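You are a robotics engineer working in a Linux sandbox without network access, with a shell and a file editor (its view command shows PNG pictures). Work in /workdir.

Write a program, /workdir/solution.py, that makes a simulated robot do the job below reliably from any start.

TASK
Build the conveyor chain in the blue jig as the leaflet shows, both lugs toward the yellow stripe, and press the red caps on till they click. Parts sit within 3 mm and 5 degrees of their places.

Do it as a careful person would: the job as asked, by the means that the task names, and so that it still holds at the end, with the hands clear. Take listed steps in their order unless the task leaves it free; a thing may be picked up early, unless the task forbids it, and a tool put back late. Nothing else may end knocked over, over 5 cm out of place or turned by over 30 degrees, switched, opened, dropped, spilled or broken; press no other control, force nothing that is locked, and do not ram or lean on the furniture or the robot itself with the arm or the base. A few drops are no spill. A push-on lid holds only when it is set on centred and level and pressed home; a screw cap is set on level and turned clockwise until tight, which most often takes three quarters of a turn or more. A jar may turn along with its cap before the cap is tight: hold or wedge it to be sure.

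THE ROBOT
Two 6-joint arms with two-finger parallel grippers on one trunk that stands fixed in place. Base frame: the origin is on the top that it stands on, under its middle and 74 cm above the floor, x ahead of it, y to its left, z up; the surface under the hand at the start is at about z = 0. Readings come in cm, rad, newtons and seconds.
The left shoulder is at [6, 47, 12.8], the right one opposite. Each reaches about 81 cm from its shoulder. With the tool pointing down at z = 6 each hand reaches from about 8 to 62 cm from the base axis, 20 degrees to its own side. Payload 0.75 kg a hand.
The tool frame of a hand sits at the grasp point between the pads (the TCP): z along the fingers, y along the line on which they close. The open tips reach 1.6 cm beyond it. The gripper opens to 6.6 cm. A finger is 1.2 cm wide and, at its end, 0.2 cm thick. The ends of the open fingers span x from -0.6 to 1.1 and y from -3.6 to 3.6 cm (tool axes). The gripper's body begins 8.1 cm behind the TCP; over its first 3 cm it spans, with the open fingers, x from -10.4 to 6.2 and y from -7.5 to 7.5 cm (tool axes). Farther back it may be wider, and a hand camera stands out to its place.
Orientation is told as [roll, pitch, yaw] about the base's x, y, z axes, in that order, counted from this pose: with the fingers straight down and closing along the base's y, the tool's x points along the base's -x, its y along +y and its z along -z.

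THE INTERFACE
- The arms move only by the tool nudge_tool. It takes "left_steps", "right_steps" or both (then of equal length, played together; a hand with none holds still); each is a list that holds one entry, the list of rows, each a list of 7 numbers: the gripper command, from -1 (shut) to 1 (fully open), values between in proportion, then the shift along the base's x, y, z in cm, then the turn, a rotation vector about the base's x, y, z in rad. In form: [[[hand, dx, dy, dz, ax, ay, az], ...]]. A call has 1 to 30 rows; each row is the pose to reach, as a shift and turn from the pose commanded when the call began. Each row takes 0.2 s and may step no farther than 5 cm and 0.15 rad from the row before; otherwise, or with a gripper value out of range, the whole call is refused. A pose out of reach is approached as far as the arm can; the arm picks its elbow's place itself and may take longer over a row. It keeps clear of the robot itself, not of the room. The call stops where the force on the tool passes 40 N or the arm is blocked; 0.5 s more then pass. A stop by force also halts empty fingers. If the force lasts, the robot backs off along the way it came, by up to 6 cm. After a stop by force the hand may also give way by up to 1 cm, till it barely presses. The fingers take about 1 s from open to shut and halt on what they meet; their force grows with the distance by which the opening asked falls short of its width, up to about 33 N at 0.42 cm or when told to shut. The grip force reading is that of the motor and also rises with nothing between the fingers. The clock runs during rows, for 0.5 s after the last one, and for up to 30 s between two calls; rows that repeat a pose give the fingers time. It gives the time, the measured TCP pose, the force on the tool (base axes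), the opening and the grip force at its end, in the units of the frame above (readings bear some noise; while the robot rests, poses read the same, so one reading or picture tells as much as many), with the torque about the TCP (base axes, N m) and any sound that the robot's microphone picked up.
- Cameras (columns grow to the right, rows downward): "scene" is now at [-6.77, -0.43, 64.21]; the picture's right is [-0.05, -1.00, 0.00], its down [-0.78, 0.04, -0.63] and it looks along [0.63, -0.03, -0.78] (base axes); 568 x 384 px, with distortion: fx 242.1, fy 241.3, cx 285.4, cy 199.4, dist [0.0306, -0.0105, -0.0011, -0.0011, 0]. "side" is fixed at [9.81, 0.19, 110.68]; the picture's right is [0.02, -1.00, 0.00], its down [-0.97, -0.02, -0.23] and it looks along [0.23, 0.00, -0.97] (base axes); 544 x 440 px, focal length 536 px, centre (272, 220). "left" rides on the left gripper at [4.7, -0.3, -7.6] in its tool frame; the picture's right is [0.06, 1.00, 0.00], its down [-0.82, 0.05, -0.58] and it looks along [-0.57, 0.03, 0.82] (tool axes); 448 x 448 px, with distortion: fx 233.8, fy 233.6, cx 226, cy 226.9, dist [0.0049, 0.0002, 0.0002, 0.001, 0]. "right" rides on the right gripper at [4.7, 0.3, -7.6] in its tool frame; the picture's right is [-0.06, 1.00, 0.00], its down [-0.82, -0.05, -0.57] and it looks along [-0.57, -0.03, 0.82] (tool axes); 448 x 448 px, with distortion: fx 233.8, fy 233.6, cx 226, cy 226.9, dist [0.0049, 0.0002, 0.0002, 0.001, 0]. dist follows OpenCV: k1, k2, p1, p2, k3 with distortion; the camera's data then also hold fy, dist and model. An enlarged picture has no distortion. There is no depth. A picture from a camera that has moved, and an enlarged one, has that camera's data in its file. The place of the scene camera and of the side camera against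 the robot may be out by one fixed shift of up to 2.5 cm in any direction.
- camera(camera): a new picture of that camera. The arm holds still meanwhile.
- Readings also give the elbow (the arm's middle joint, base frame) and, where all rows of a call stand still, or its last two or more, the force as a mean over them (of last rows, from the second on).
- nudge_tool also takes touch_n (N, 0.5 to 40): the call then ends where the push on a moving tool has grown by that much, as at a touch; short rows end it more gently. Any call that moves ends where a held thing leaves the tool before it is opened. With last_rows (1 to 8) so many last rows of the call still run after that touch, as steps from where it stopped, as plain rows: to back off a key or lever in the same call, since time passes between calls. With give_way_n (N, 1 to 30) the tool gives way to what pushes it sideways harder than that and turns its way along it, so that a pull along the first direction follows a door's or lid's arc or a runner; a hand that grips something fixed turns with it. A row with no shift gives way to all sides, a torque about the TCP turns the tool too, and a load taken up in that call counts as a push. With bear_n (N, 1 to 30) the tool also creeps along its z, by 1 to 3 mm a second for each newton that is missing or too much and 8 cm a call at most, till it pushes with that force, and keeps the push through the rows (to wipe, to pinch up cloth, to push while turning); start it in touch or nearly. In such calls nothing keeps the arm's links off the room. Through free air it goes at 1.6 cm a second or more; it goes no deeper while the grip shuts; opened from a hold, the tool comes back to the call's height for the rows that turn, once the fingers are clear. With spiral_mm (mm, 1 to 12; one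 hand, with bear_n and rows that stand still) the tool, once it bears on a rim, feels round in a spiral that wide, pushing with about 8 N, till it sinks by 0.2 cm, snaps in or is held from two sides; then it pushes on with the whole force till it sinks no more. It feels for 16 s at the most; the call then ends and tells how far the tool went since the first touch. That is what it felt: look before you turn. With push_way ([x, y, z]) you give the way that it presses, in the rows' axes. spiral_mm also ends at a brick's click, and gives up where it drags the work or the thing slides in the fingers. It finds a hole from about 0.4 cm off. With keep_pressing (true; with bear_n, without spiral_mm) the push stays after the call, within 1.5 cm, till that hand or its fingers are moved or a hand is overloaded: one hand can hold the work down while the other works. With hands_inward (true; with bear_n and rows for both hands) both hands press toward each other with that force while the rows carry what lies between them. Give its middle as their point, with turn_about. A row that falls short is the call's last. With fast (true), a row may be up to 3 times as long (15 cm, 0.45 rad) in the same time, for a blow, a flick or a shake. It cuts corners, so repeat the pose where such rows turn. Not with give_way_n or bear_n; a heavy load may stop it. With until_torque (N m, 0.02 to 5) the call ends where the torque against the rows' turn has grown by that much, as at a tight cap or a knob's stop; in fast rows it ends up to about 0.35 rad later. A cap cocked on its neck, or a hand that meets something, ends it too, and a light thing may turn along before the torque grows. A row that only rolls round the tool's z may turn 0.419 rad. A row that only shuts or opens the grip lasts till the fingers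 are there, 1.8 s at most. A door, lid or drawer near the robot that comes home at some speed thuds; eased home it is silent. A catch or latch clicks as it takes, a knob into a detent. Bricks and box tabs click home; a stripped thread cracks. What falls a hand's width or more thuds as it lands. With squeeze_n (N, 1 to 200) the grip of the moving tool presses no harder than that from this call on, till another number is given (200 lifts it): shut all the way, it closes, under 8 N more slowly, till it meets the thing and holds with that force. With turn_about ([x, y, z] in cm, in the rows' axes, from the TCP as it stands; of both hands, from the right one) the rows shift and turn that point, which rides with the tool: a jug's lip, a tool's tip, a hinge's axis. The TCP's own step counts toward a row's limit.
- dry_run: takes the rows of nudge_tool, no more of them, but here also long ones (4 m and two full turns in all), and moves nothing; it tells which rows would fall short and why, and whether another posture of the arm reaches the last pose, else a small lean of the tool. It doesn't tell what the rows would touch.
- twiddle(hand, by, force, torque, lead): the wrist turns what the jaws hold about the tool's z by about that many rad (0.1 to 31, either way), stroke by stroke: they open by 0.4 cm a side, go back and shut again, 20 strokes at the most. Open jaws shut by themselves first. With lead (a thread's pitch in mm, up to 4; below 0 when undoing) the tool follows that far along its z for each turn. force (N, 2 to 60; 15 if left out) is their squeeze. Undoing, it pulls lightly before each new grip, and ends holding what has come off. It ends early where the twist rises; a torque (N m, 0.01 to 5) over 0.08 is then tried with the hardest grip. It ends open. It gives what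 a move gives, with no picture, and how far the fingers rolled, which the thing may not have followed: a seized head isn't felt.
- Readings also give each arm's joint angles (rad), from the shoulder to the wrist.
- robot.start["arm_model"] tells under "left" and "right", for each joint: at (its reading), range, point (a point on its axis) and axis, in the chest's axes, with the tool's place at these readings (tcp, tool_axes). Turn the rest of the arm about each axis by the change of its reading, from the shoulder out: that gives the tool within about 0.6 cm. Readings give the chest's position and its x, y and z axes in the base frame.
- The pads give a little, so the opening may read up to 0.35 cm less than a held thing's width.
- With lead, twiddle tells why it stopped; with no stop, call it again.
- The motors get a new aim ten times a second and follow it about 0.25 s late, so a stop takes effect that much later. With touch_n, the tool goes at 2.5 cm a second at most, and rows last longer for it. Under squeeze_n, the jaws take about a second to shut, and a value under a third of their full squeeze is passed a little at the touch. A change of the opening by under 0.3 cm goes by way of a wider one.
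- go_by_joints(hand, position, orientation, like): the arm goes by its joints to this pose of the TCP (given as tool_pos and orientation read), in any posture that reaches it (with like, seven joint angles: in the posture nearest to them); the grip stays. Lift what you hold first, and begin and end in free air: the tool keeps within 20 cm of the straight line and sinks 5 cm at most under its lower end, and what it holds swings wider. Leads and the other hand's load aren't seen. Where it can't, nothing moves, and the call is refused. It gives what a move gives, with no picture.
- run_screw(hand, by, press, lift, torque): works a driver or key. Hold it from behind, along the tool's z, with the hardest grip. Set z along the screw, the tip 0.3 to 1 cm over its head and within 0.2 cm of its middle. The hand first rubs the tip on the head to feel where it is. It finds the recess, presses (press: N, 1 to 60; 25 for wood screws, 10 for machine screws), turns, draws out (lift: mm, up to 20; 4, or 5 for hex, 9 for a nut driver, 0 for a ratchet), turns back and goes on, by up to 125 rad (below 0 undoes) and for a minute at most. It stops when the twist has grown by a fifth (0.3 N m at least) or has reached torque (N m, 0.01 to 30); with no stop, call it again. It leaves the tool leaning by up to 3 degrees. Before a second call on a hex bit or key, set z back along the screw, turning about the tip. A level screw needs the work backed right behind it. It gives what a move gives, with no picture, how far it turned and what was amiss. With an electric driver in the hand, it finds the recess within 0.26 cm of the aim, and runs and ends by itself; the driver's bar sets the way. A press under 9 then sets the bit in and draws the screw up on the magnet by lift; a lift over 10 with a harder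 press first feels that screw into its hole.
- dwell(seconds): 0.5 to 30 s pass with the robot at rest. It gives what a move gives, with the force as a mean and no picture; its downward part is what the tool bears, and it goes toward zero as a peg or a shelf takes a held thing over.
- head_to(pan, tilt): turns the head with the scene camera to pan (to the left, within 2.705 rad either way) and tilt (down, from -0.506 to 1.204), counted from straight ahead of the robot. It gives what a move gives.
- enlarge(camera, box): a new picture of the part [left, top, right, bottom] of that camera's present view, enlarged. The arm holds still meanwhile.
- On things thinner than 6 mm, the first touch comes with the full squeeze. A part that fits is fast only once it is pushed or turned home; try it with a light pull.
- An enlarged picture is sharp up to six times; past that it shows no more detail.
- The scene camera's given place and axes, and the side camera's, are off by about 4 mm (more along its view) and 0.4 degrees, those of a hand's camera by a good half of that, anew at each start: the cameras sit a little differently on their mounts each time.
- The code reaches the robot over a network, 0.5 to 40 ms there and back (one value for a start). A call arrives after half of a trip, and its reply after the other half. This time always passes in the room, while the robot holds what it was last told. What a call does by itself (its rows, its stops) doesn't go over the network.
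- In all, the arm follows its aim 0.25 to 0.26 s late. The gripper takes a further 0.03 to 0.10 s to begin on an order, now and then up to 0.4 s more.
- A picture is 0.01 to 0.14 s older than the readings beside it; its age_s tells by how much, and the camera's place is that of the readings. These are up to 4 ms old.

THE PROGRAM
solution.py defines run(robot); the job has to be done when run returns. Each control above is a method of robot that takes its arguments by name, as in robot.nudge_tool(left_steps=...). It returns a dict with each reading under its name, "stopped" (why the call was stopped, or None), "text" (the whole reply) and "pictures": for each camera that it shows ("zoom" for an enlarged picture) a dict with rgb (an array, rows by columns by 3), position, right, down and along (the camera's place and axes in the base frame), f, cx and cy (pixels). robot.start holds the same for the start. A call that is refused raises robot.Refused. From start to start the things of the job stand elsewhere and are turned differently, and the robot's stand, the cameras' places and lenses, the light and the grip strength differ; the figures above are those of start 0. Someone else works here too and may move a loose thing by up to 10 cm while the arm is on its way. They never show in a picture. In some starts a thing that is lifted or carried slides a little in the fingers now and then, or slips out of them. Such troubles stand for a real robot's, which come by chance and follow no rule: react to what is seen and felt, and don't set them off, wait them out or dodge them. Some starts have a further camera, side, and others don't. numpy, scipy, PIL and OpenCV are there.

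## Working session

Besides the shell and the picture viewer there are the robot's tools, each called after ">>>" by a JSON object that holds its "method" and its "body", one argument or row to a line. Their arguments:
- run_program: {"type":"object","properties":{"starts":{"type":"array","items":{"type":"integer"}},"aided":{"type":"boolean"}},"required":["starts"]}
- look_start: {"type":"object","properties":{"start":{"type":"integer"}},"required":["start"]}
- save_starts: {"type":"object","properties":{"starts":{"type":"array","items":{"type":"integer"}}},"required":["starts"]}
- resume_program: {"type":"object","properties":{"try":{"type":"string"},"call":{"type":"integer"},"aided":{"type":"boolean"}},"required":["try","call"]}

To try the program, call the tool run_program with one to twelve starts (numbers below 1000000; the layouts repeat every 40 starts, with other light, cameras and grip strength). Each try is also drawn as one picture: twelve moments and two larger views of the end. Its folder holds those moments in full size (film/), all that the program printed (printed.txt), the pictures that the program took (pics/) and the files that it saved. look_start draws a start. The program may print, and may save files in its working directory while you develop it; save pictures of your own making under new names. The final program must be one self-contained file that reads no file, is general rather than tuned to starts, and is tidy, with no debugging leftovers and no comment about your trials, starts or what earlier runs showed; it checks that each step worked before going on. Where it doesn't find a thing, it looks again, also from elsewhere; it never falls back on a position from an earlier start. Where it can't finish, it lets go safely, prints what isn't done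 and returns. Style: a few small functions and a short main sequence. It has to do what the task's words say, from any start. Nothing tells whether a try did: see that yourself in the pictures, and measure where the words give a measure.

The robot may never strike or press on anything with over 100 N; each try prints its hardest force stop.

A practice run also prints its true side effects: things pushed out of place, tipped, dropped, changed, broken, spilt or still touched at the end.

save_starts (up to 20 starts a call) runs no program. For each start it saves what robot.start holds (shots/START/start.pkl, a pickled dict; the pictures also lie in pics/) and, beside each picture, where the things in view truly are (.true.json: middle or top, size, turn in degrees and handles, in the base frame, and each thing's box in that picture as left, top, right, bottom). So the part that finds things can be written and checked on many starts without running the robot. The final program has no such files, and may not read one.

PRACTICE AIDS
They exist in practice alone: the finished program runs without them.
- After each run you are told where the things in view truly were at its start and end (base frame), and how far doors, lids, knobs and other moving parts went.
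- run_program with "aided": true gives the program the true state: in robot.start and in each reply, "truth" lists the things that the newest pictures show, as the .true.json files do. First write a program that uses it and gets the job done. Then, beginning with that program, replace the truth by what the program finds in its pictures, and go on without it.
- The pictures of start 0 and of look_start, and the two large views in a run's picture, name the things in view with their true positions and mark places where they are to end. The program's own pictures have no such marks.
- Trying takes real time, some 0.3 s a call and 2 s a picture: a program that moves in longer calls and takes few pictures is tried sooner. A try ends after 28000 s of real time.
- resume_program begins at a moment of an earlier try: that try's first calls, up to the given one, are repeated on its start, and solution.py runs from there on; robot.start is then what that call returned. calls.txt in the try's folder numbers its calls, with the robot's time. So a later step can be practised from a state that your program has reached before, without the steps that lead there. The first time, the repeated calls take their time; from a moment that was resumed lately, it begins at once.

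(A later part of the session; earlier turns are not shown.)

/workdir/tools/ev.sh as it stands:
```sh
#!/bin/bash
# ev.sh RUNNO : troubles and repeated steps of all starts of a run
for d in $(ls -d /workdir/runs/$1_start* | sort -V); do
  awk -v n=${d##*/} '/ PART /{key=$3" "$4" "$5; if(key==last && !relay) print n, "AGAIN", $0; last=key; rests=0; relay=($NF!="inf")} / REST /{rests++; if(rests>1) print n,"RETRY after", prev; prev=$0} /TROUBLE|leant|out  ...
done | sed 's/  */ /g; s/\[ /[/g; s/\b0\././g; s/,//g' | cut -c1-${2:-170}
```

>>> {"method": "run_program", "body": {
  "starts": [3,7,11,18,41,42,44,45,46,48,50,59]
}}

```text
start 3: the program ran to its end; ended at 1014 s after 642 calls; force stops 0; side effects: none; picture: runs/017_start3/film.png
truly, at the start (base frame, cm): pin link middle [33.6, -7.7, 2.3], turned 105.0 degrees; lug plate middle [14.6, -29.9, 1.4], turned -79.0 degrees; pin link middle [12.8, 9.9, 2.3], turned -82.0 degrees; lug plate middle [28.9, -37.5, 1.4], turned -48.0 degrees; bush link middle [34.7, 13.2, 1.4], turned 66.0 degrees; inner plate middle [15.6, 30.6, 1.6], turned -86.0 degrees; bush link middle [16.0, -11.7, 1.4], turned 115.0 degrees; inner plate middle [21.6, 31.0, 1.6], turned -89.0 degrees; bush link middle [50.7, -28.4, 1.4], turned -173.0 degrees; inner plate middle [27.6, 31.3, 1.6], turned -86.0 degrees; chain roller middle [40.5, -8.4, 0.9], turned -76.0 degrees; chain roller middle [37.8, -29.7, 0.9], turned -111.0 degrees; chain roller middle [39.8, -19.9, 0.9], turned 68.0 degrees; chain roller middle [-0.9, -23.8, 0.9], turned -78.0 degrees; chain roller middle [6.0, -18.6, 0.9], turned 163.0 degrees; chain roller middle [31.4, -18.0, 0.9], turned -52.0 degrees
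truly, at the end (base frame, cm): pin link middle [26.5, -2.3, 3.8], turned 90.0 degrees; lug plate middle [27.0, 10.2, 6.0], turned -91.0 degrees; pin link middle [26.5, 10.3, 3.8], turned 89.0 degrees; lug plate middle [27.0, -2.4, 6.0], turned -90.0 degrees; bush link middle [26.5, 16.6, 3.2], turned -89.0 degrees; inner plate middle [26.5, -8.7, 4.4], turned 90.0 degrees; bush link middle [26.5, 3.9, 3.3], turned -90.0 degrees; inner plate middle [26.4, 3.9, 4.4], turned 90.0 degrees; bush link middle [26.5, -8.6, 3.2], turned 90.0 degrees; inner plate middle [26.5, 16.5, 4.4], turned 91.0 degrees; chain roller middle [26.5, 19.7, 3.2], turned 116.0 degrees; chain roller middle [26.5, -11.7, 3.2], turned 56.0 degrees; chain roller middle [26.5, 0.8, 3.2], turned -171.0 degrees; chain roller middle [26.4, -5.4, 3.2], turned -108.0 degrees; chain roller middle [26.4, 7.1, 3.2], turned -2.0 degrees; chain roller middle [26.6, 13.4, 3.2], turned -112.0 degrees
calls 642 troubles 0 parts 21 rests 21

start 7: the program ran to its end; ended at 1626 s after 855 calls; force stops 0; side effects: none; picture: runs/017_start7/film.png
truly, at the start (base frame, cm): pin link middle [11.3, 8.4, 2.3], turned 140.0 degrees; lug plate middle [48.4, -35.1, 1.4], turned -9.0 degrees; pin link middle [22.5, 28.0, 2.3], turned 176.0 degrees; lug plate middle [46.0, -25.0, 1.4], turned 2.0 degrees; bush link middle [42.9, 24.8, 1.4], turned -27.0 degrees; inner plate middle [35.8, 38.3, 1.6], turned -77.0 degrees; bush link middle [56.1, 27.8, 1.4], turned -179.0 degrees; inner plate middle [41.6, 39.5, 1.6], turned -80.0 degrees; bush link middle [47.1, -1.8, 1.4], turned 48.0 degrees; inner plate middle [47.5, 40.8, 1.6], turned -77.0 degrees; chain roller middle [50.3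, 11.2, 0.9], turned -20.0 degrees; chain roller middle [30.2, 6.3, 0.9], turned 54.0 degrees; chain roller middle [42.2, -11.7, 0.9], turned 58.0 degrees; chain roller middle [55.7, -25.2, 0.9], turned -116.0 degrees; chain roller middle [9.5, -18.9, 0.9], turned 171.0 degrees; chain roller middle [19.9, -3.5, 0.9], turned 4.0 degrees
truly, at the end (base frame, cm): pin link middle [36.5, -2.4, 3.8], turned 91.0 degrees; lug plate middle [37.0, -2.3, 6.0], turned -89.0 degrees; pin link middle [36.5, 10.3, 3.8], turned -90.0 degrees; lug plate middle [36.9, 10.3, 6.0], turned -90.0 degrees; bush link middle [36.4, 4.0, 3.3], turned -90.0 degrees; inner plate middle [36.5, -8.6, 4.4], turned 89.0 degrees; bush link middle [36.5, 16.6, 3.2], turned 90.0 degrees; inner plate middle [36.4, 4.0, 4.4], turned 90.0 degrees; bush link middle [36.5, -8.6, 3.2], turned 89.0 degrees; inner plate middle [36.4, 16.6, 4.4], turned 90.0 degrees; chain roller middle [36.5, 19.7, 3.2], turned -81.0 degrees; chain roller middle [36.5, 13.4, 3.2], turned -51.0 degrees; chain roller middle [36.5, 0.9, 3.2], turned -48.0 degrees; chain roller middle [36.5, -11.7, 3.2], turned -130.0 degrees; chain roller middle [36.6, -5.5, 3.2], turned -9.0 degrees; chain roller middle [36.4, 7.1, 3.2], turned -102.0 degrees
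calls 855 troubles 3 parts 25 rests 20

start 11: the program ran to its end; ended at 914 s after 598 calls; force stops 0; side effects: none; picture: runs/017_start11/film.png
truly, at the start (base frame, cm): pin link middle [6.0, 32.5, 2.3], turned 35.0 degrees; lug plate middle [17.8, -11.6, 1.4], turned -66.0 degrees; pin link middle [39.5, 16.8, 2.3], turned -97.0 degrees; lug plate middle [26.5, -21.3, 1.4], turned -81.0 degrees; bush link middle [54.7, 42.0, 1.4], turned 115.0 degrees; inner plate middle [31.1, 40.0, 1.6], turned -100.0 degrees; bush link middle [11.9, 2.8, 1.4], turned 52.0 degrees; inner plate middle [37.0, 38.8, 1.6], turned -103.0 degrees; bush link middle [42.8, -15.2, 1.4], turned 95.0 degrees; inner plate middle [42.9, 37.6, 1.6], turned -100.0 degrees; chain roller middle [55.4, -27.0, 0.9], turned -1.0 degrees; chain roller middle [0.2, -20.5, 0.9], turned 9.0 degrees; chain roller middle [54.9, -20.9, 0.9], turned 57.0 degrees; chain roller middle [36.9, -4.3, 0.9], turned 123.0 degrees; chain roller middle [46.3, -34.8, 0.9], turned 28.0 degrees; chain roller middle [19.2, -22.6, 0.9], turned -111.0 degrees
truly, at the end (base frame, cm): pin link middle [31.5, 10.4, 3.8], turned 89.0 degrees; lug plate middle [32.0, 10.3, 6.0], turned -91.0 degrees; pin link middle [31.5, -2.3, 3.8], turned -90.0 degrees; lug plate middle [32.1, -2.3, 6.0], turned -90.0 degrees; bush link middle [31.5, 16.6, 3.2], turned 90.0 degrees; inner plate middle [31.5, 16.6, 4.4], turned 90.0 degrees; bush link middle [31.5, 4.0, 3.3], turned 91.0 degrees; inner plate middle [31.4, 4.0, 4.4], turned 91.0 degrees; bush link middle [31.5, -8.6, 3.2], turned 89.0 degrees; inner plate middle [31.5, -8.7, 4.4], turned -90.0 degrees; chain roller middle [31.6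, -5.5, 3.2], turned 28.0 degrees; chain roller middle [31.5, 13.5, 3.2], turned 126.0 degrees; chain roller middle [31.4, 7.2, 3.2], turned 100.0 degrees; chain roller middle [31.5, 19.8, 3.2], turned -73.0 degrees; chain roller middle [31.5, -11.8, 3.2], turned -152.0 degrees; chain roller middle [31.6, 0.8, 3.2], turned 85.0 degrees
calls 598 troubles 0 parts 20 rests 20

start 18: the program ran to its end; ended at 946 s after 615 calls; force stops 0; side effects: none; picture: runs/017_start18/film.png
truly, at the start (base frame, cm): pin link middle [35.0, -5.0, 2.3], turned 165.0 degrees; lug plate middle [19.5, -26.2, 1.4], turned 74.0 degrees; pin link middle [11.2, 5.6, 2.3], turned -76.0 degrees; lug plate middle [49.5, -42.5, 1.4], turned 17.0 degrees; bush link middle [7.4, 20.0, 1.4], turned -155.0 degrees; inner plate middle [28.1, 26.0, 1.6], turned -76.0 degrees; bush link middle [36.0, 3.7, 1.4], turned 16.0 degrees; inner plate middle [34.0, 27.3, 1.6], turned -79.0 degrees; bush link middle [34.4, -16.0, 1.4], turned 114.0 degrees; inner plate middle [39.8, 28.7, 1.6], turned -76.0 degrees; chain roller middle [9.1, -14.9, 0.9], turned 71.0 degrees; chain roller middle [18.1, -46.3, 0.9], turned 160.0 degrees; chain roller middle [34.5, -26.6, 0.9], turned 96.0 degrees; chain roller middle [28.1, -40.6, 0.9], turned 145.0 degrees; chain roller middle [5.0, -34.1, 0.9], turned 142.0 degrees; chain roller middle [31.9, -49.1, 0.9], turned -132.0 degrees
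truly, at the end (base frame, cm): pin link middle [26.5, -12.3, 3.8], turned 91.0 degrees; lug plate middle [27.0, 0.3, 6.0], turned -91.0 degrees; pin link middle [26.5, 0.3, 3.8], turned -91.0 degrees; lug plate middle [27.0, -12.3, 6.0], turned -90.0 degrees; bush link middle [26.5, 6.6, 3.2], turned -89.0 degrees; inner plate middle [26.5, -18.6, 4.4], turned 89.0 degrees; bush link middle [26.5, -6.0, 3.3], turned -90.0 degrees; inner plate middle [26.5, -5.9, 4.4], turned 90.0 degrees; bush link middle [26.5, -18.6, 3.2], turned 89.0 degrees; inner plate middle [26.5, 6.6, 4.4], turned 91.0 degrees; chain roller middle [26.4, 9.7, 3.2], turned -95.0 degrees; chain roller middle [26.5, -15.5, 3.2], turned 175.0 degrees; chain roller middle [26.6, 3.4, 3.2], turned -53.0 degrees; chain roller middle [26.5, -9.2, 3.2], turned -139.0 degrees; chain roller middle [26.5, -2.9, 3.2], turned -159.0 degrees; chain roller middle [26.5, -21.7, 3.2], turned -42.0 degrees
calls 615 troubles 0 parts 21 rests 20

start 41: the program ran to its end; ended at 1461 s after 856 calls; force stops 0; side effects: none; picture: runs/017_start41/film.png
truly, at the start (base frame, cm): pin link middle [15.3, 23.7, 2.3], turned 132.0 degrees; lug plate middle [28.2, -35.3, 1.4], turned -163.0 degrees; pin link middle [22.0, 7.1, 2.3], turned -6.0 degrees; lug plate middle [63.5, -34.5, 1.4], turned 42.0 degrees; bush link middle [42.8, 14.0, 1.4], turned -43.0 degrees; inner plate middle [39.3, 26.9, 1.6], turned -76.0 degrees; bush link middle [23.8, -2.0, 1.4], turned 137.0 degrees; inner plate middle [45.1, 28.2, 1.6], turned -79.0 degrees; bush link middle [44.1, -9.0, 1.4], turned 96.0 degrees; inner plate middle [50.9, 29.6, 1.6], turned -76.0 degrees; chain roller middle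 [23.6, -47.4, 0.9], turned 175.0 degrees; chain roller middle [15.6, -17.6, 0.9], turned -57.0 degrees; chain roller middle [30.3, -23.2, 0.9], turned 59.0 degrees; chain roller middle [50.9, -35.4, 0.9], turned -68.0 degrees; chain roller middle [23.4, -12.6, 0.9], turned -159.0 degrees; chain roller middle [38.1, -45.8, 0.9], turned 65.0 degrees
truly, at the end (base frame, cm): pin link middle [36.5, 0.4, 3.8], turned -90.0 degrees; lug plate middle [37.0, 0.3, 6.0], turned -90.0 degrees; pin link middle [36.5, -12.3, 3.8], turned -89.0 degrees; lug plate middle [37.0, -12.2, 6.0], turned -89.0 degrees; bush link middle [36.5, 6.6, 3.2], turned -90.0 degrees; inner plate middle [36.5, -18.6, 4.4], turned -91.0 degrees; bush link middle [36.5, -5.9, 3.3], turned -89.0 degrees; inner plate middle [36.4, -5.9, 4.4], turned 91.0 degrees; bush link middle [36.5, -18.6, 3.2], turned -91.0 degrees; inner plate middle [36.5, 6.6, 4.4], turned 91.0 degrees; chain roller middle [36.4, -21.7, 3.2], turned -109.0 degrees; chain roller middle [36.5, 3.5, 3.2], turned 149.0 degrees; chain roller middle [36.5, -2.8, 3.2], turned -106.0 degrees; chain roller middle [36.5, -9.0, 3.2], turned -83.0 degrees; chain roller middle [36.5, 9.7, 3.2], turned -142.0 degrees; chain roller middle [36.6, -15.5, 3.2], turned 94.0 degrees
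calls 856 troubles 3 parts 26 rests 20

start 42: the program ran to its end; ended at 2093 s after 1083 calls; force stops 0; side effects: none; picture: runs/017_start42/film.png
truly, at the start (base frame, cm): pin link middle [22.7, 3.1, 2.3], turned -27.0 degrees; lug plate middle [25.1, -27.3, 1.4], turned 23.0 degrees; pin link middle [16.8, 28.4, 2.3], turned -27.0 degrees; lug plate middle [24.8, -44.4, 1.4], turned 149.0 degrees; bush link middle [12.9, 19.8, 1.4], turned -19.0 degrees; inner plate middle [39.6, 27.3, 1.6], turned -94.0 degrees; bush link middle [40.5, -2.2, 1.4], turned -16.0 degrees; inner plate middle [45.6, 26.8, 1.6], turned -97.0 degrees; bush link middle [49.7, -32.3, 1.4], turned -129.0 degrees; inner plate middle [51.5, 26.4, 1.6], turned -94.0 degrees; chain roller middle [37.8, -21.4, 0.9], turned 73.0 degrees; chain roller middle [34.7, -31.0, 0.9], turned -151.0 degrees; chain roller middle [42.1, -12.7, 0.9], turned 62.0 degrees; chain roller middle [16.6, -30.9, 0.9], turned 85.0 degrees; chain roller middle [23.1, -5.8, 0.9], turned -21.0 degrees; chain roller middle [47.7, -41.9, 0.9], turned -107.0 degrees
truly, at the end (base frame, cm): pin link middle [31.6, -7.3, 3.8], turned -90.0 degrees; lug plate middle [32.0, 5.3, 6.0], turned -91.0 degrees; pin link middle [31.5, 5.4, 3.8], turned 89.0 degrees; lug plate middle [32.1, -7.3, 6.0], turned -90.0 degrees; bush link middle [31.5, 11.6, 3.2], turned 91.0 degrees; inner plate middle [31.5, 11.7, 4.4], turned 92.0 degrees; bush link middle [31.5, -1.0, 3.3], turned 91.0 degrees; inner plate middle [31.5, -0.9, 4.4], turned -89.0 degrees; bush link middle [31.5, -13.6, 3.2], turned -91.0 degrees; inner plate middle [31.6, -13.7, 4.4], turned -91.0 degrees; chain roller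 middle [31.5, 2.2, 3.2], turned 14.0 degrees; chain roller middle [31.5, -10.5, 3.2], turned -152.0 degrees; chain roller middle [31.6, 8.5, 3.2], turned 46.0 degrees; chain roller middle [31.6, -4.1, 3.2], turned -78.0 degrees; chain roller middle [31.4, 14.8, 3.2], turned 128.0 degrees; chain roller middle [31.5, -16.8, 3.2], turned -92.0 degrees
calls 1083 troubles 10 parts 28 rests 20 1081 PRINT Not finished, as a cap could not be put in. Still to put in: 1 x cap.

start 44: the program ran to its end; ended at 1013 s after 537 calls; force stops 0; side effects: none; picture: runs/017_start44/film.png
truly, at the start (base frame, cm): pin link middle [48.2, 0.3, 2.3], turned 99.0 degrees; lug plate middle [53.9, -24.6, 1.4], turned -132.0 degrees; pin link middle [47.4, 22.8, 2.3], turned -176.0 degrees; lug plate middle [30.4, -28.7, 1.4], turned 151.0 degrees; bush link middle [48.0, 38.4, 1.4], turned 62.0 degrees; inner plate middle [26.9, 30.8, 1.6], turned -85.0 degrees; bush link middle [43.5, 12.0, 1.4], turned 94.0 degrees; inner plate middle [32.9, 31.2, 1.6], turned -88.0 degrees; bush link middle [28.3, 11.7, 1.4], turned -53.0 degrees; inner plate middle [38.8, 31.6, 1.6], turned -85.0 degrees; chain roller middle [29.4, -14.6, 0.9], turned 158.0 degrees; chain roller middle [22.0, -20.6, 0.9], turned 119.0 degrees; chain roller middle [44.9, -22.2, 0.9], turned 111.0 degrees; chain roller middle [61.7, -39.4, 0.9], turned 114.0 degrees; chain roller middle [15.0, -1.4, 0.9], turned -131.0 degrees; chain roller middle [17.0, -32.5, 0.9], turned -170.0 degrees
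truly, at the end (base frame, cm): pin link middle [36.5, -2.3, 3.8], turned 90.0 degrees; lug plate middle [53.9, -24.6, 1.4], turned -132.0 degrees; pin link middle [36.5, 10.3, 3.8], turned 90.0 degrees; lug plate middle [30.4, -28.7, 1.4], turned 151.0 degrees; bush link middle [48.0, 38.4, 1.4], turned 62.0 degrees; inner plate middle [27.5, 30.8, 1.6], turned -85.0 degrees; bush link middle [43.5, 12.0, 1.4], turned 94.0 degrees; inner plate middle [15.5, 9.3, 0.2], turned 92.0 degrees; bush link middle [21.5, 6.9, 1.4], turned -49.0 degrees; inner plate middle [23.6, -0.4, 0.2], turned 57.0 degrees; chain roller middle [29.4, -14.6, 0.9], turned 158.0 degrees; chain roller middle [22.0, -20.6, 0.9], turned 119.0 degrees; chain roller middle [44.9, -22.2, 0.9], turned 111.0 degrees; chain roller middle [61.7, -39.4, 0.9], turned 114.0 degrees; chain roller middle [15.0, -1.4, 0.9], turned -131.0 degrees; chain roller middle [17.0, -32.5, 0.9], turned -170.0 degrees
calls 537 troubles 8 parts 12 rests 2  534 PRINT Not finished, as a bush link could not be put in. Still to put in: 3 x bush link, 6 x roller, 3 x inner plate, 2 x lug plate, 4 x cap.

start 45: the program ran to its end; ended at 1077 s after 702 calls; force stops 0; side effects: none; picture: runs/017_start45/film.png
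truly, at the start (base frame, cm): pin link middle [13.0, 23.8, 2.3], turned -133.0 degrees; lug plate middle [43.4, -39.9, 1.4], turned 56.0 degrees; pin link middle [26.9, 31.3, 2.3], turned 99.0 degrees; lug plate middle [27.1, 9.4, 1.4], turned -107.0 degrees; bush link middle [18.6, 11.4, 1.4], turned 63.0 degrees; inner plate middle [45.9, 36.8, 1.6], turned -103.0 degrees; bush link middle [44.8, 18.4, 1.4], turned -23.0 degrees; inner plate middle [51.7, 35.4, 1.6], turned -106.0 degrees; bush link middle [44.3, 3.3, 1.4], turned -108.0 degrees; inner plate middle [57.5, 34.0, 1.6], turned -103.0 degrees; chain roller middle [46.8, -12.6, 0.9], turned 13.0 degrees; chain roller middle [39.1, -18.2, 0.9], turned -97.0 degrees; chain roller middle [47.8, -30.8, 0.9], turned -72.0 degrees; chain roller middle [30.4, -19.8, 0.9], turned -178.0 degrees; chain roller middle [17.5, -14.4, 0.9], turned 2.0 degrees; chain roller middle [66.1, -23.4, 0.9], turned 175.0 degrees
truly, at the end (base frame, cm): pin link middle [36.5, -2.3, 3.8], turned 90.0 degrees; lug plate middle [37.0, -2.3, 6.0], turned -90.0 degrees; pin link middle [36.4, 10.3, 3.8], turned -90.0 degrees; lug plate middle [37.0, 10.2, 6.0], turned -90.0 degrees; bush link middle [36.4, 4.0, 3.3], turned 91.0 degrees; inner plate middle [36.4, 16.5, 4.4], turned 90.0 degrees; bush link middle [36.5, 16.6, 3.2], turned 90.0 degrees; inner plate middle [36.4, 4.0, 4.4], turned -89.0 degrees; bush link middle [36.5, -8.6, 3.2], turned -90.0 degrees; inner plate middle [36.5, -8.7, 4.4], turned -91.0 degrees; chain roller middle [36.5, 19.7, 3.2], turned -17.0 degrees; chain roller middle [36.4, 7.1, 3.2], turned -127.0 degrees; chain roller middle [36.5, -11.7, 3.2], turned -147.0 degrees; chain roller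 middle [36.5, 0.8, 3.2], turned 47.0 degrees; chain roller middle [36.4, 13.4, 3.2], turned 152.0 degrees; chain roller middle [36.5, -5.5, 3.2], turned -79.0 degrees
calls 702 troubles 2 parts 23 rests 25

start 46: the program ran to its end; ended at 1444 s after 911 calls; force stops 0; side effects: none; picture: runs/017_start46/film.png
truly, at the start (base frame, cm): pin link middle [28.1, 17.7, 2.3], turned 166.0 degrees; lug plate middle [10.5, -22.8, 1.4], turned -161.0 degrees; pin link middle [23.2, 28.1, 2.3], turned -95.0 degrees; lug plate middle [61.0, -34.0, 1.4], turned -114.0 degrees; bush link middle [12.6, 14.5, 1.4], turned 36.0 degrees; inner plate middle [43.2, 36.3, 1.6], turned -96.0 degrees; bush link middle [44.1, 12.6, 1.4], turned -98.0 degrees; inner plate middle [49.2, 35.6, 1.6], turned -99.0 degrees; bush link middle [45.2, -2.5, 1.4], turned 106.0 degrees; inner plate middle [55.1, 34.9, 1.6], turned -96.0 degrees; chain roller middle [25.7, -12.8, 0.9], turned 90.0 degrees; chain roller middle [41.9, -24.5, 0.9], turned -20.0 degrees; chain roller middle [33.0, -29.9, 0.9], turned 108.0 degrees; chain roller middle [48.1, -39.8, 0.9], turned 143.0 degrees; chain roller middle [24.6, -41.1, 0.9], turned 63.0 degrees; chain roller middle [30.4, -18.7, 0.9], turned 167.0 degrees
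truly, at the end (base frame, cm): pin link middle [36.5, -2.2, 3.8], turned 90.0 degrees; lug plate middle [37.0, 10.4, 6.0], turned -90.0 degrees; pin link middle [36.4, 10.4, 3.8], turned 90.0 degrees; lug plate middle [37.1, -2.2, 6.0], turned -89.0 degrees; bush link middle [36.5, 16.7, 3.2], turned 90.0 degrees; inner plate middle [36.5, 16.7, 4.4], turned -90.0 degrees; bush link middle [36.5, 4.1, 3.3], turned -90.0 degrees; inner plate middle [36.5, 4.0, 4.4], turned -90.0 degrees; bush link middle [36.5, -8.6, 3.2], turned 89.0 degrees; inner plate middle [36.5, -8.6, 4.4], turned -91.0 degrees; chain roller middle [36.5, 19.8, 3.2], turned -47.0 degrees; chain roller middle [36.5, 7.2, 3.2], turned -123.0 degrees; chain roller middle [36.5, 0.9, 3.2], turned 4.0 degrees; chain roller middle [36.6, -5.5, 3.2], turned 8.0 degrees; chain roller middle [36.5, -11.7, 3.2], turned -59.0 degrees; chain roller middle [36.5, 13.5, 3.2], turned 154.0 degrees
calls 911 troubles 3 parts 26 rests 21

start 48: the program ran to its end; ended at 1137 s after 749 calls; force stops 0; side effects: none; picture: runs/017_start48/film.png
truly, at the start (base frame, cm): pin link middle [15.6, -10.7, 2.3], turned 171.0 degrees; lug plate middle [24.2, -19.3, 1.4], turned -4.0 degrees; pin link middle [32.7, 39.9, 2.3], turned 122.0 degrees; lug plate middle [39.8, -26.5, 1.4], turned -161.0 degrees; bush link middle [46.6, 18.0, 1.4], turned -107.0 degrees; inner plate middle [44.2, 32.5, 1.6], turned -85.0 degrees; bush link middle [46.0, 3.9, 1.4], turned -86.0 degrees; inner plate middle [50.2, 32.9, 1.6], turned -88.0 degrees; bush link middle [47.5, -9.1, 1.4], turned -86.0 degrees; inner plate middle [56.2, 33.3, 1.6], turned -85.0 degrees; chain roller middle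 [64.1, -24.2, 0.9], turned -84.0 degrees; chain roller middle [20.6, -3.8, 0.9], turned 64.0 degrees; chain roller middle [57.5, -26.6, 0.9], turned -65.0 degrees; chain roller middle [48.8, -41.6, 0.9], turned -100.0 degrees; chain roller middle [42.6, -33.4, 0.9], turned -104.0 degrees; chain roller middle [20.3, -28.1, 0.9], turned -53.0 degrees
truly, at the end (base frame, cm): pin link middle [36.5, -2.3, 3.8], turned 90.0 degrees; lug plate middle [37.1, 10.3, 6.0], turned -91.0 degrees; pin link middle [36.5, 10.3, 3.8], turned -91.0 degrees; lug plate middle [37.1, -2.3, 6.0], turned -89.0 degrees; bush link middle [36.5, 16.6, 3.2], turned 91.0 degrees; inner plate middle [36.6, -8.6, 4.4], turned 89.0 degrees; bush link middle [36.5, 4.0, 3.3], turned -89.0 degrees; inner plate middle [36.5, 4.1, 4.4], turned 90.0 degrees; bush link middle [36.5, -8.6, 3.2], turned -91.0 degrees; inner plate middle [36.6, 16.6, 4.4], turned -89.0 degrees; chain roller middle [36.5, 13.4, 3.2], turned 111.0 degrees; chain roller middle [36.5, 19.7, 3.2], turned 169.0 degrees; chain roller middle [36.5, 7.2, 3.2], turned -65.0 degrees; chain roller middle [36.6, -11.7, 3.2], turned -131.0 degrees; chain roller middle [36.6, -5.4, 3.2], turned 166.0 degrees; chain roller middle [36.6, 0.9, 3.2], turned 171.0 degrees
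calls 749 troubles 1 parts 25 rests 22

start 50: the program ran to its end; ended at 1183 s after 775 calls; force stops 0; side effects: none; picture: runs/017_start50/film.png
truly, at the start (base frame, cm): pin link middle [12.1, 4.7, 2.3], turned 67.0 degrees; lug plate middle [19.9, -22.9, 1.4], turned -133.0 degrees; pin link middle [28.9, 8.1, 2.3], turned 141.0 degrees; lug plate middle [31.4, -21.3, 1.4], turned 75.0 degrees; bush link middle [45.3, 24.2, 1.4], turned -116.0 degrees; inner plate middle [30.6, 39.9, 1.6], turned -112.0 degrees; bush link middle [45.8, 10.6, 1.4], turned 157.0 degrees; inner plate middle [36.2, 37.5, 1.6], turned -115.0 degrees; bush link middle [48.9, -3.6, 1.4], turned -67.0 degrees; inner plate middle [41.7, 35.1, 1.6], turned -112.0 degrees; chain roller middle [22.7, -37.0, 0.9], turned 150.0 degrees; chain roller middle [22.6, -3.2, 0.9], turned -166.0 degrees; chain roller middle [47.6, -20.7, 0.9], turned 148.0 degrees; chain roller middle [58.3, -25.6, 0.9], turned 157.0 degrees; chain roller middle [21.0, -13.0, 0.9], turned -121.0 degrees; chain roller middle [59.0, -33.3, 0.9], turned -13.0 degrees
truly, at the end (base frame, cm): pin link middle [36.5, -2.3, 3.8], turned -89.0 degrees; lug plate middle [37.0, -2.3, 6.0], turned -89.0 degrees; pin link middle [36.6, 10.3, 3.8], turned -90.0 degrees; lug plate middle [37.1, 10.3, 6.0], turned -90.0 degrees; bush link middle [36.5, 16.6, 3.2], turned -89.0 degrees; inner plate middle [36.5, 16.6, 4.4], turned -89.0 degrees; bush link middle [36.5, 4.0, 3.3], turned 89.0 degrees; inner plate middle [36.5, 4.0, 4.4], turned -91.0 degrees; bush link middle [36.5, -8.6, 3.2], turned -90.0 degrees; inner plate middle [36.5, -8.6, 4.4], turned 90.0 degrees; chain roller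 middle [36.5, -11.7, 3.2], turned -32.0 degrees; chain roller middle [36.5, 19.7, 3.2], turned 179.0 degrees; chain roller middle [36.6, 7.2, 3.2], turned -17.0 degrees; chain roller middle [36.4, 0.9, 3.2], turned -157.0 degrees; chain roller middle [36.6, 13.4, 3.2], turned 62.0 degrees; chain roller middle [36.6, -5.4, 3.2], turned 77.0 degrees
calls 775 troubles 1 parts 23 rests 22

start 59: the program ran to its end; ended at 968 s after 649 calls; force stops 0; side effects: none; picture: runs/017_start59/film.png
truly, at the start (base frame, cm): pin link middle [17.4, 7.6, 2.3], turned -105.0 degrees; lug plate middle [24.0, -48.7, 1.4], turned 16.0 degrees; pin link middle [23.1, 19.1, 2.3], turned -108.0 degrees; lug plate middle [36.6, -37.4, 1.4], turned -142.0 degrees; bush link middle [40.9, 15.2, 1.4], turned -145.0 degrees; inner plate middle [24.6, 30.2, 1.6], turned -92.0 degrees; bush link middle [25.7, -4.0, 1.4], turned 98.0 degrees; inner plate middle [30.6, 29.9, 1.6], turned -95.0 degrees; bush link middle [41.1, -9.6, 1.4], turned 132.0 degrees; inner plate middle [36.6, 29.6, 1.6], turned -92.0 degrees; chain roller middle [42.4, -25.5, 0.9], turned 104.0 degrees; chain roller middle [53.7, -33.7, 0.9], turned -112.0 degrees; chain roller middle [45.5, -17.3, 0.9], turned 96.0 degrees; chain roller middle [9.8, 0.8, 0.9], turned 64.0 degrees; chain roller middle [6.6, -25.7, 0.9], turned 76.0 degrees; chain roller middle [24.7, -26.8, 0.9], turned -23.0 degrees
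truly, at the end (base frame, cm): pin link middle [31.5, -7.4, 3.8], turned 91.0 degrees; lug plate middle [32.0, -7.3, 6.0], turned -89.0 degrees; pin link middle [31.5, 5.2, 3.8], turned -91.0 degrees; lug plate middle [32.0, 5.3, 6.0], turned -91.0 degrees; bush link middle [31.5, 11.6, 3.2], turned -89.0 degrees; inner plate middle [31.5, 11.6, 4.4], turned -89.0 degrees; bush link middle [31.4, -1.0, 3.3], turned -90.0 degrees; inner plate middle [31.4, -1.1, 4.4], turned 90.0 degrees; bush link middle [31.5, -13.6, 3.2], turned -90.0 degrees; inner plate middle [31.5, -13.6, 4.4], turned 90.0 degrees; chain roller middle [31.5, 2.1, 3.2], turned -166.0 degrees; chain roller middle [31.5, -16.7, 3.2], turned 38.0 degrees; chain roller middle [31.5, 8.5, 3.2], turned 156.0 degrees; chain roller middle [31.5, 14.7, 3.2], turned 20.0 degrees; chain roller middle [31.4, -4.2, 3.2], turned 77.0 degrees; chain roller middle [31.6, -10.5, 3.2], turned -158.0 degrees
calls 649 troubles 0 parts 22 rests 22
```

```bash
cd /workdir && rm -rf keep/src017 && cp -r src keep/src017 && sed -i 's/TROUBLE|leant/TROUBLE|SPOT|RESCUE|leant/' tools/ev.sh && bash tools/ev.sh 017 140
```

```text
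017_start3 RETRY after 268 REST roller [-.06 . 2.24 -.12 .04 .01]
017_start7 577 TROUBLE no further cap is found
017_start7 622 SPOT [17.17 -26.17] .03
017_start7 624 SPOT [40.75 39. ] .00
017_start7 624 SPOT [35. 38.] .00
017_start7 624 SPOT [50.75 -66. ] 143.82
017_start7 624 SPOT [52.5 11.25] .14
017_start7 624 SPOT [31. 6.] .00
017_start7 624 SPOT [60.75 -19.25] .19
017_start7 624 RESCUE -.93 right [17.41 -25.72 2.29 -2.2 -2.22 -.04] [. . . -1.96 1.96 .47]
017_start7 656 SPOT [18.31 -3.95] .00
017_start7 658 SPOT [17.17 -26.17] .03
017_start7 658 SPOT [40.75 39. ] .00
017_start7 658 SPOT [35. 37.75] .00
017_start7 658 SPOT [51. -66.] 143.82
017_start7 658 SPOT [31. 6.] .00
017_start7 658 SPOT [52.5 11.25] .14
017_start7 658 SPOT [60.75 -19.25] .19
017_start7 658 RESCUE -.47 right [18.73 -4.03 1.89 1.29 -1.37 -1.11] [. . . 1.09 -1.09 1.28]
017_start7 664 TROUBLE the cap is not seen where it should be
017_start7 709 SPOT [18.31 -3.95] .00
017_start7 712 SPOT [17.17 -26.17] .03
017_start7 712 SPOT [40.75 39. ] .00
017_start7 712 SPOT [35. 37.75] .00
017_start7 712 SPOT [51.5 -66. ] 143.82
017_start7 712 SPOT [52.5 11.25] .14
017_start7 712 SPOT [31. 6.] .00
017_start7 712 SPOT [60.75 -19.25] .19
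017_start7 712 RESCUE -.46 right [17.68 -3.34 -.02 1.59 -.06 -.03] [. . . 1.09 -1.09 1.28]
017_start7 715 TROUBLE the cap is not seen where it should be
017_start7 759 SPOT [17.68 -3.34] .00
017_start7 762 SPOT [18.31 -3.95] .00
017_start7 762 SPOT [17.17 -26.17] .03
017_start7 762 SPOT [40.75 39.25] .00
017_start7 762 SPOT [35. 38.] .00
017_start7 762 SPOT [52.5 11.25] .14
017_start7 762 SPOT [31. 6.] .00
017_start7 762 SPOT [48.25 -66. ] 143.83
017_start7 762 SPOT [60.75 -19.25] .19
017_start7 762 RESCUE -.81 right [17.37 -3.82 1.7 1.34 1.29 1.1 ] [. . . .94 -.94 1.36]
017_start7 825 SPOT [17.68 -3.34] .00
017_start7 828 SPOT [18.31 -3.95] .00
017_start7 828 SPOT [17.17 -26.17] .03
017_start7 828 SPOT [40.75 39. ] .00
017_start7 828 SPOT [35. 38.] .00
017_start7 828 SPOT [51.25 -66. ] 143.82
017_start7 828 SPOT [52.5 11. ] .14
017_start7 828 SPOT [31. 6.] .00
017_start7 828 SPOT [60.75 -19.25] .19
017_start41 75 TROUBLE the held pin link is not seen where it should be
017_start41 94 SPOT [31.52 61. ] .00
017_start41 98 SPOT [39.75 -8. ] .04
017_start41 101 SPOT [46.25 -66. ] .23
017_start41 101 SPOT [39.75 8. ] .05
017_start41 AGAIN 101 PART pin link 1 [40.3 -9.68 1.07] left inf [-25. -100. .] inf
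017_start41 101 RESCUE 31.85 right [40.3 -9.68 1.07 1.34 -.89 -.97] [. . . .78 -.78 1.43]
017_start41 101 TROUBLE the pin link is out of reach
017_start41 148 SPOT [31.52 61. ] .00
017_start41 152 SPOT [53.25 -66. ] .22
017_start41 155 SPOT [39.75 -8. ] .04
017_start41 157 SPOT [49. 61.75] .00
017_start41 157 SPOT [39.75 7.75] .05
017_start41 AGAIN 157 PART pin link 1 [39.38 -9.71 3.23] left inf [-25. -100. .] inf
017_start41 157 RESCUE -.06 right [39.38 -9.71 3.23 1.4 1.94 1.14] [. . . -1.55 1.55 .95]
017_start41 224 SPOT [31.52 61. ] .00
017_start41 227 SPOT [16.5 6.5] .00
017_start41 230 SPOT [47.5 -66. ] .23
017_start41 230 SPOT [49. 61.75] .00
017_start41 230 SPOT [39.5 -8.25] .04
017_start41 230 SPOT [40. 8.] .05
017_start41 AGAIN 230 PART pin link 1 [15.24 5.19 1.62] left inf [-25. -100. .] inf
017_start41 230 RESCUE -.61 left [15.24 5.19 1.62 .6 2.23 1.62] [. . . -1.09 -1.09 -1.28]
017_start41 266 SPOT [17.16 6.06] .00
017_start41 270 SPOT [31.52 61. ] .00
017_start41 270 SPOT [47. -66.] .23
017_start41 270 SPOT [39.75 8. ] .05
017_start41 270 SPOT [39.5 -8. ] .04
017_start41 AGAIN 270 PART pin link 1 [17.01 5.77 -.06] right .01 [. 90. 180.] inf
017_start41 364 TROUBLE the bush link slipped out of the fingers
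017_start41 381 SPOT [26.08 -3.46] .00
017_start41 385 SPOT [46. -66.] .23
017_start41 385 SPOT [39.5 14.75] .00
017_start41 385 SPOT [41. -6.25] .04
017_start41 385 SPOT [32.75 1.75] .04
017_start41 AGAIN 385 PART bush link 0 [25.85 -3.78 -.2 ] right .05 [. 90. 180.] inf
017_start42 RETRY after 130 REST bush link [-.1 .12 1.09 .6 .53 .04]
017_start42 624 TROUBLE no further cap is found
017_start42 668 SPOT [45.75 26.25] .00
017_start42 671 SPOT [40. 27.] .00
017_start42 671 SPOT [51.25 25.5 ] .00
017_start42 671 SPOT [50. -66.] .86
017_start42 671 SPOT [27.25 2.25] .00
017_start42 671 SPOT [54.75 -26.75] .05
017_start42 675 TROUBLE the cap is not seen where it should be
017_start42 719 SPOT [43.31 25.37] .00
017_start42 722 SPOT [39.75 27. ] .00
017_start42 722 SPOT [51.25 25.5 ] .00
017_start42 722 SPOT [50. -66.] .86
017_start42 722 SPOT [27.25 2.25] .00
017_start42 722 SPOT [54.75 -26.75] .05
017_start42 722 SPOT [17. -32.5] .03
017_start42 725 TROUBLE the cap is not seen where it should be
017_start42 769 SPOT [39.07 26.94] .00
017_start42 772 SPOT [43.31 25.37] .00
017_start42 772 SPOT [51.25 25.5 ] .00
017_start42 772 SPOT [50. -66.] .86
017_start42 772 SPOT [27.25 2.25] .00
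017_start42 772 SPOT [54.75 -26.75] .05
017_start42 772 SPOT [17. -32.5] .03
017_start42 772 SPOT [37.75 -1.25] .04
017_start42 772 RESCUE 9.33 left [40.63 29.84 .09 1.57 -.08 -.06] [. . . -1.09 1.09 1.28]
017_start42 778 TROUBLE the cap is not seen where it should be
017_start42 822 SPOT [39.07 26.94] .00
017_start42 825 SPOT [43.31 25.37] .00
017_start42 825 SPOT [51.25 25.5 ] .00
017_start42 825 SPOT [50.25 -66. ] .86
017_start42 825 SPOT [27.25 2.25] .00
017_start42 825 SPOT [54.75 -26.75] .05
017_start42 825 SPOT [17. -32.5] .03
017_start42 825 SPOT [48.5 -15.75] .03
017_start42 825 RESCUE 1.66 left [38.43 25.6 -1.01 1.67 -.16 -.02] [. . . .78 -.78 1.43]
017_start42 828 TROUBLE the cap is not seen where it should be
017_start42 872 SPOT [38.43 25.6 ] .00
017_start42 875 SPOT [39.07 26.94] .00
017_start42 875 SPOT [43.31 25.37] .00
017_start42 875 SPOT [51.25 25.5 ] .00
017_start42 875 SPOT [50.25 -66. ] .86
017_start42 875 SPOT [27.25 2.25] .00
017_start42 875 SPOT [54.75 -26.5 ] .05
017_start42 875 SPOT [17. -32.5] .03
017_start42 875 SPOT [48.5 -16. ] .03
017_start42 875 RESCUE 1.00 left [39.48 25.71 1.96 1.47 -.06 -.07] [. . . 1.25 -1.25 1.18]
017_start42 879 TROUBLE the cap is not seen where it should be
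017_start42 923 SPOT [39.48 25.71] .00
017_start42 926 SPOT [38.43 25.6 ] .00
017_start42 926 SPOT [39.07 26.94] .00
017_start42 926 SPOT [43.31 25.37] .00
017_start42 926 SPOT [51.25 25.5 ] .00
017_start42 926 SPOT [49.75 -66. ] .86
017_start42 926 SPOT [27.25 2.25] .00
017_start42 926 SPOT [54.75 -26.75] .05
017_start42 926 SPOT [17. -32.5] .03
017_start42 926 SPOT [47.25 61.75] .00
017_start42 926 RESCUE 1.04 left [39.76 25.68 2.04 1.46 -.07 -.06] [. . . -1.09 1.09 1.28]
017_start42 929 TROUBLE the cap is not seen where it should be
017_start42 972 SPOT [39.76 25.68] .01
017_start42 975 SPOT [39.48 25.71] .01
017_start42 975 SPOT [38.43 25.6 ] .01
017_start42 975 SPOT [39.07 26.94] .01
017_start42 975 SPOT [43.31 25.37] .00
017_start42 975 SPOT [51.25 25.5 ] .00
017_start42 975 SPOT [50. -66.] .86
017_start42 975 SPOT [27.25 2.25] .00
017_start42 975 SPOT [54.5 -26.75] .05
017_start42 975 SPOT [17. -32.5] .03
017_start42 975 SPOT [37.75 -1.25] .04
017_start42 975 RESCUE -.03 left [39.15 25.78 2.3 1.46 -.07 -.05] [. . . .78 -.78 1.43]
017_start42 979 TROUBLE the cap is not seen where it should be
017_start42 1023 SPOT [39.15 25.78] .01
017_start42 1026 SPOT [39.76 25.68] .01
017_start42 1026 SPOT [39.48 25.71] .01
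017_start42 1026 SPOT [38.43 25.6 ] .01
017_start42 1026 SPOT [39.07 26.94] .01
017_start42 1026 SPOT [43.31 25.37] .00
017_start42 1026 SPOT [51.25 25.5 ] .00
017_start42 1026 SPOT [49.5 -66. ] .86
017_start42 1026 SPOT [27.25 2.25] .00
017_start42 1026 SPOT [54.75 -26.75] .05
017_start42 1026 SPOT [17. -32.5] .03
017_start42 1026 SPOT [48.5 61.75] .00
017_start42 1030 TROUBLE the cap is not seen where it should be
017_start42 1074 SPOT [39.65 25.73] .01
017_start42 1077 SPOT [39.15 25.78] .01
017_start42 1077 SPOT [39.76 25.68] .01
017_start42 1077 SPOT [39.48 25.71] .01
017_start42 1077 SPOT [38.43 25.6 ] .01
017_start42 1077 SPOT [39.07 26.94] .01
017_start42 1077 SPOT [43.31 25.37] .00
017_start42 1077 SPOT [51.25 25.5 ] .00
017_start42 1077 SPOT [50.25 -66. ] .86
017_start42 1077 SPOT [27.25 2.25] .00
017_start42 1077 SPOT [54.75 -26.75] .05
017_start42 1077 SPOT [17. -32.5] .03
017_start42 1077 SPOT [48. 61.75] .00
017_start42 1077 RESCUE 14.47 left [38.52 25.66 .85 1.46 -.06 -.06] [. . . .94 -.94 1.36]
017_start42 1081 TROUBLE the cap is not seen where it should be
017_start44 89 TROUBLE the bush link is not seen where it should be
017_start44 102 SPOT [21.79 7.08] .00
017_start44 104 SPOT [48. -66.] 143.65
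017_start44 104 SPOT [54.75 3.25] .30
017_start44 104 SPOT [31.75 10.25] .00
017_start44 104 SPOT [45.75 61.75] .00
017_start44 104 SPOT [9.25 -49. ] 1.52
017_start44 104 SPOT [54. 23.] .03
017_start44 AGAIN 104 PART bush link 2 [21.88 6.82 1.16] left inf [-25. -100. .] inf
017_start44 104 RESCUE .17 left [21.88 6.82 1.16 -2.74 1.26 .17] [. . . 1.96 -1.96 .47]
017_start44 110 TROUBLE the bush link is not seen where it should be
017_start44 147 SPOT [40. 4.04] .03
017_start44 150 SPOT [21.79 7.08] .00
017_start44 150 SPOT [48. -66.] 143.65
017_start44 150 SPOT [54.75 3.25] .30
017_start44 150 SPOT [31.75 10.25] .00
017_start44 150 SPOT [45.5 61.75] .00
017_start44 150 SPOT [9. -48.75] 1.81
017_start44 150 SPOT [54. 23.25] .03
017_start44 AGAIN 150 PART bush link 2 [40.93 4.59 1.96] left inf [-25. -100. .] inf
017_start44 150 RESCUE 8.52 left [40.93 4.59 1.96 1.05 -1.28 -1.08] [. . . .94 -.94 1.36]
017_start44 157 TROUBLE the bush link is not seen where it should be
017_start44 192 SPOT [75.81 -30.92] .81
017_start44 195 SPOT [40. 4.04] .03
017_start44 199 SPOT [21.79 7.08] .00
017_start44 199 SPOT [48. -66.] 143.65
017_start44 199 SPOT [54.5 3.5] .24
017_start44 199 SPOT [31.75 10.25] .00
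017_start44 199 SPOT [10.25 -49.5 ] .82
017_start44 199 SPOT [54.25 23. ] .03
017_start44 199 SPOT [47.25 61.75] .00
017_start44 AGAIN 199 PART bush link 2 [41.01 4.42 2.18] left inf [-25. -100. .] inf
017_start44 199 RESCUE 9.12 left [41.01 4.42 2.18 1.16 -1.21 -1.2 ] [. . . 1.09 -1.09 1.28]
017_start44 203 TROUBLE the bush link is not seen where it should be
017_start44 239 SPOT [40.08 18.19] .00
017_start44 241 SPOT [41.01 4.42] .03
017_start44 241 SPOT [75.81 -30.92] .81
017_start44 241 SPOT [40. 4.04] .03
017_start44 241 SPOT [21.79 7.08] .00
017_start44 241 SPOT [53. -66.] 143.62
017_start44 241 SPOT [54.75 3.25] .29
017_start44 241 SPOT [47.75 61.75] .00
017_start44 241 SPOT [31.75 10.25] .00
017_start44 241 SPOT [10.25 -49.5 ] .82
017_start44 241 SPOT [54.25 23. ] .03
017_start44 AGAIN 241 PART bush link 2 [39.74 17.15 .69] left inf [-25. -100. .] inf
017_start44 241 RESCUE 40.46 left [39.74 17.15 .69 1.18 -1.19 -1.22] [. . . .78 -.78 1.43]
017_start44 241 TROUBLE the bush link is out of reach
017_start44 279 SPOT [37.01 29.95] .00
017_start44 281 SPOT [40.08 18.19] .00
017_start44 281 SPOT [41.01 4.42] .03
017_start44 281 SPOT [75.81 -30.92] .81
017_start44 281 SPOT [40. 4.04] .03
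017_start44 281 SPOT [21.79 7.08] .00
017_start44 281 SPOT [53. -66.] 143.62
017_start44 281 SPOT [54.75 3.25] .29
017_start44 281 SPOT [31.75 10.25] .00
017_start44 281 SPOT [48. 61.75] .00
017_start44 281 SPOT [10.5 -49.5] .77
017_start44 281 SPOT [54.25 23.25] .03
017_start44 AGAIN 281 PART bush link 2 [39.29 31.44 1.69] left inf [-25. -100. .] inf
017_start44 281 RESCUE 8.46 left [39.29 31.44 1.69 2.04 2.19 -.15] [. . . -. -3.14 -. ]
017_start44 348 SPOT [37.01 29.95] .00
017_start44 351 SPOT [40.08 18.19] .00
017_start44 351 SPOT [41.01 4.42] .03
017_start44 351 SPOT [75.81 -30.92] .81
017_start44 351 SPOT [40. 4.04] .03
017_start44 351 SPOT [21.79 7.08] .00
017_start44 351 SPOT [52.75 -66. ] 143.63
017_start44 351 SPOT [40.75 31.25] .00
017_start44 351 SPOT [54.75 3.25] .28
017_start44 351 SPOT [46.25 61.75] .00
017_start44 351 SPOT [31.75 10.25] .00
017_start44 351 SPOT [25.5 30. ] .00
017_start44 AGAIN 351 PART bush link 2 [33.74 31.15 1.71] left inf [-25. -100. .] inf
017_start44 351 RESCUE 3.93 left [33.74 31.15 1.71 2.18 2.26 -.03] [. . . -. -3.14 -. ]
017_start44 411 SPOT [16. 5.73] .00
017_start44 414 SPOT [37.01 29.95] .00
017_start44 414 SPOT [40.08 18.19] .00
017_start44 414 SPOT [41.01 4.42] .03
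017_start44 414 SPOT [75.81 -30.92] .81
017_start44 414 SPOT [40. 4.04] .03
017_start44 414 SPOT [21.79 7.08] .00
017_start44 414 SPOT [33. 31.] .00
017_start44 414 SPOT [40.75 31. ] .00
017_start44 414 SPOT [53.5 -66. ] 143.62
017_start44 414 SPOT [54.75 3.25] .28
017_start44 414 SPOT [46. 61.75] .00
017_start44 414 SPOT [31.75 10.25] .00
017_start44 AGAIN 414 PART bush link 2 [16.25 8.05 .24] left inf [-25. -100. .] inf
017_start44 414 RESCUE -.36 left [16.25 8.05 .24 2.16 2.22 .17] [. . . 1.83 -1.83 .65]
017_start44 421 TROUBLE something is in the way of the left hand
017_start44 465 SPOT [16. 5.73] .00
017_start44 468 SPOT [37.01 29.95] .00
017_start44 468 SPOT [40.08 18.19] .00
017_start44 468 SPOT [41.01 4.42] .03
017_start44 468 SPOT [75.81 -30.92] .81
017_start44 468 SPOT [40. 4.04] .03
017_start44 468 SPOT [21.79 7.08] .00
017_start44 468 SPOT [33. 31.] .00
017_start44 468 SPOT [52.5 -66. ] 143.63
017_start44 468 SPOT [40.75 31.25] .00
017_start44 468 SPOT [54.75 3.25] .28
017_start44 468 SPOT [31.75 10.25] .00
017_start44 468 SPOT [15.5 11.75] .00
017_start44 AGAIN 468 PART bush link 2 [16.28 7.99 .15] left inf [-25. -100. .] inf
017_start44 468 RESCUE -.56 left [16.28 7.99 .15 2.15 2.22 .21] [. . . 1.96 1.96 -.47]
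017_start44 477 TROUBLE the fingers missed the bush link
017_start44 522 SPOT [16. 5.73] .00
017_start44 525 SPOT [37.01 29.95] .00
017_start44 525 SPOT [40.08 18.19] .00
017_start44 525 SPOT [41.01 4.42] .03
017_start44 525 SPOT [75.81 -30.92] .81
017_start44 525 SPOT [40. 4.04] .03
017_start44 525 SPOT [21.79 7.08] .00
017_start44 525 SPOT [33. 31.] .00
017_start44 525 SPOT [40.75 31.25] .00
017_start44 525 SPOT [53.75 -66. ] 143.62
017_start44 525 SPOT [54.75 3.25] .29
017_start44 525 SPOT [15.25 12. ] .01
017_start44 525 SPOT [31.75 10.25] .00
017_start44 AGAIN 525 PART bush link 2 [16.02 8.49 .42] left inf [-25. -100. .] inf
017_start44 525 RESCUE -.31 left [16.02 8.49 .42 -2.26 2.16 .21] [. . . -1.96 -1.96 -.47]
017_start44 534 TROUBLE the fingers missed the bush link
017_start45 RETRY after 110 REST bush link [.04 -.02 2.16 .16 -.48 -.13]
017_start45 RETRY after 118 REST bush link [.23 -.1 2.32 .2 -.59 -.53]
017_start45 RETRY after 124 REST bush link [.2 .21 3.37 .42 -.51 -.13]
017_start45 130 TROUBLE the bush link does not go in
017_start45 AGAIN 154 PART bush link 2 [17.78 -4.36 . ] right .11 [. -90. .] inf
017_start45 158 TROUBLE the bush link is not seen where it should be
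017_start45 175 SPOT [22.05 .11] .00
017_start45 178 SPOT [17.78 -4.36] .00
017_start45 178 SPOT [50.75 -66. ] 133.02
017_start45 178 SPOT [45.5 61.75] .00
017_start45 178 SPOT [-10. -25.] .00
017_start45 AGAIN 178 PART bush link 2 [22.17 -.09 .1 ] right .11 [. -90. .] inf
017_start45 RETRY after 500 REST inner plate [.16 .02 .33 .66 -.34 -.16]
017_start46 121 TROUBLE the bush link slipped out of the fingers
017_start46 168 SPOT [45.11 -3.35] .20
017_start46 171 SPOT [47.5 -66. ] 194.66
017_start46 171 SPOT [31.5 18.5] .00
017_start46 AGAIN 171 PART bush link 2 [45.01 -3.39 -.2 ] right .84 [-12. 100. 180.] inf
017_start46 AGAIN 243 PART bush link -2 [36.34 17.57 1.63] left .36 [. 90. .] inf
017_start46 537 TROUBLE the inner plate slipped out of the fingers
017_start46 584 SPOT [47.64 37.03] .00
017_start46 584 SPOT [51. -66.] 194.64
017_start46 584 SPOT [54.5 35.75] .00
017_start46 584 SPOT [31.5 18.5] .00
017_start46 584 SPOT [32. -14.75] .00
017_start46 584 SPOT [31.75 8. ] .00
017_start46 584 SPOT [31.75 . ] .03
017_start46 AGAIN 584 PART inner plate 0 [36.23 4.86 4.98] left .01 [. . .] inf
017_start46 590 TROUBLE the inner plate is not seen where it should be
017_start46 637 SPOT [26.84 -56.62] .44
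017_start46 642 SPOT [47.64 37.03] .00
017_start46 645 SPOT [54.5 35.75] .00
017_start46 645 SPOT [54.25 -62. ] 20.57
017_start46 645 SPOT [31.5 18.5] .00
017_start46 645 SPOT [31.75 -14.75] .00
017_start46 645 SPOT [31.75 -.5 ] .04
017_start46 AGAIN 645 PART inner plate 0 [47.59 37.07 1.47] left .01 [. . .] inf
017_start48 66 TROUBLE the pin link is not seen where it should be
017_start48 80 SPOT [14.38 -16.04] .00
017_start48 83 SPOT [15.73 -10.92] .00
017_start48 83 SPOT [49.75 -66. ] 142.03
017_start48 83 SPOT [46.75 61.75] .00
017_start48 83 SPOT [40.25 18.25] .00
017_start48 83 SPOT [40. .75] .09
017_start48 AGAIN 83 PART pin link 1 [14.46 -16.44 -.07] right .02 [. 90. 180.] inf
017_start48 AGAIN 111 PART pin link 1 [36.76 -2.67 1.26] right .91 [-12. -50. .] inf
017_start48 AGAIN 139 PART pin link 1 [36.82 -2.48 1.25] right .85 [20. -50. 180.] inf
017_start50 AGAIN 78 PART pin link -1 [36.27 10.42 1.35] left .18 [. -90. .] inf
017_start50 319 TROUBLE something is in the way of the right hand
017_start50 RETRY after 756 REST cap [-.15 -.08 .61 .34 .42 .32]
017_start59 AGAIN 131 PART bush link 2 [30.65 -13.99 1.66] right .24 [. 90. .] inf
017_start59 RETRY after 263 REST roller [-.09 . 1.68 -.02 .27 -.21]
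```

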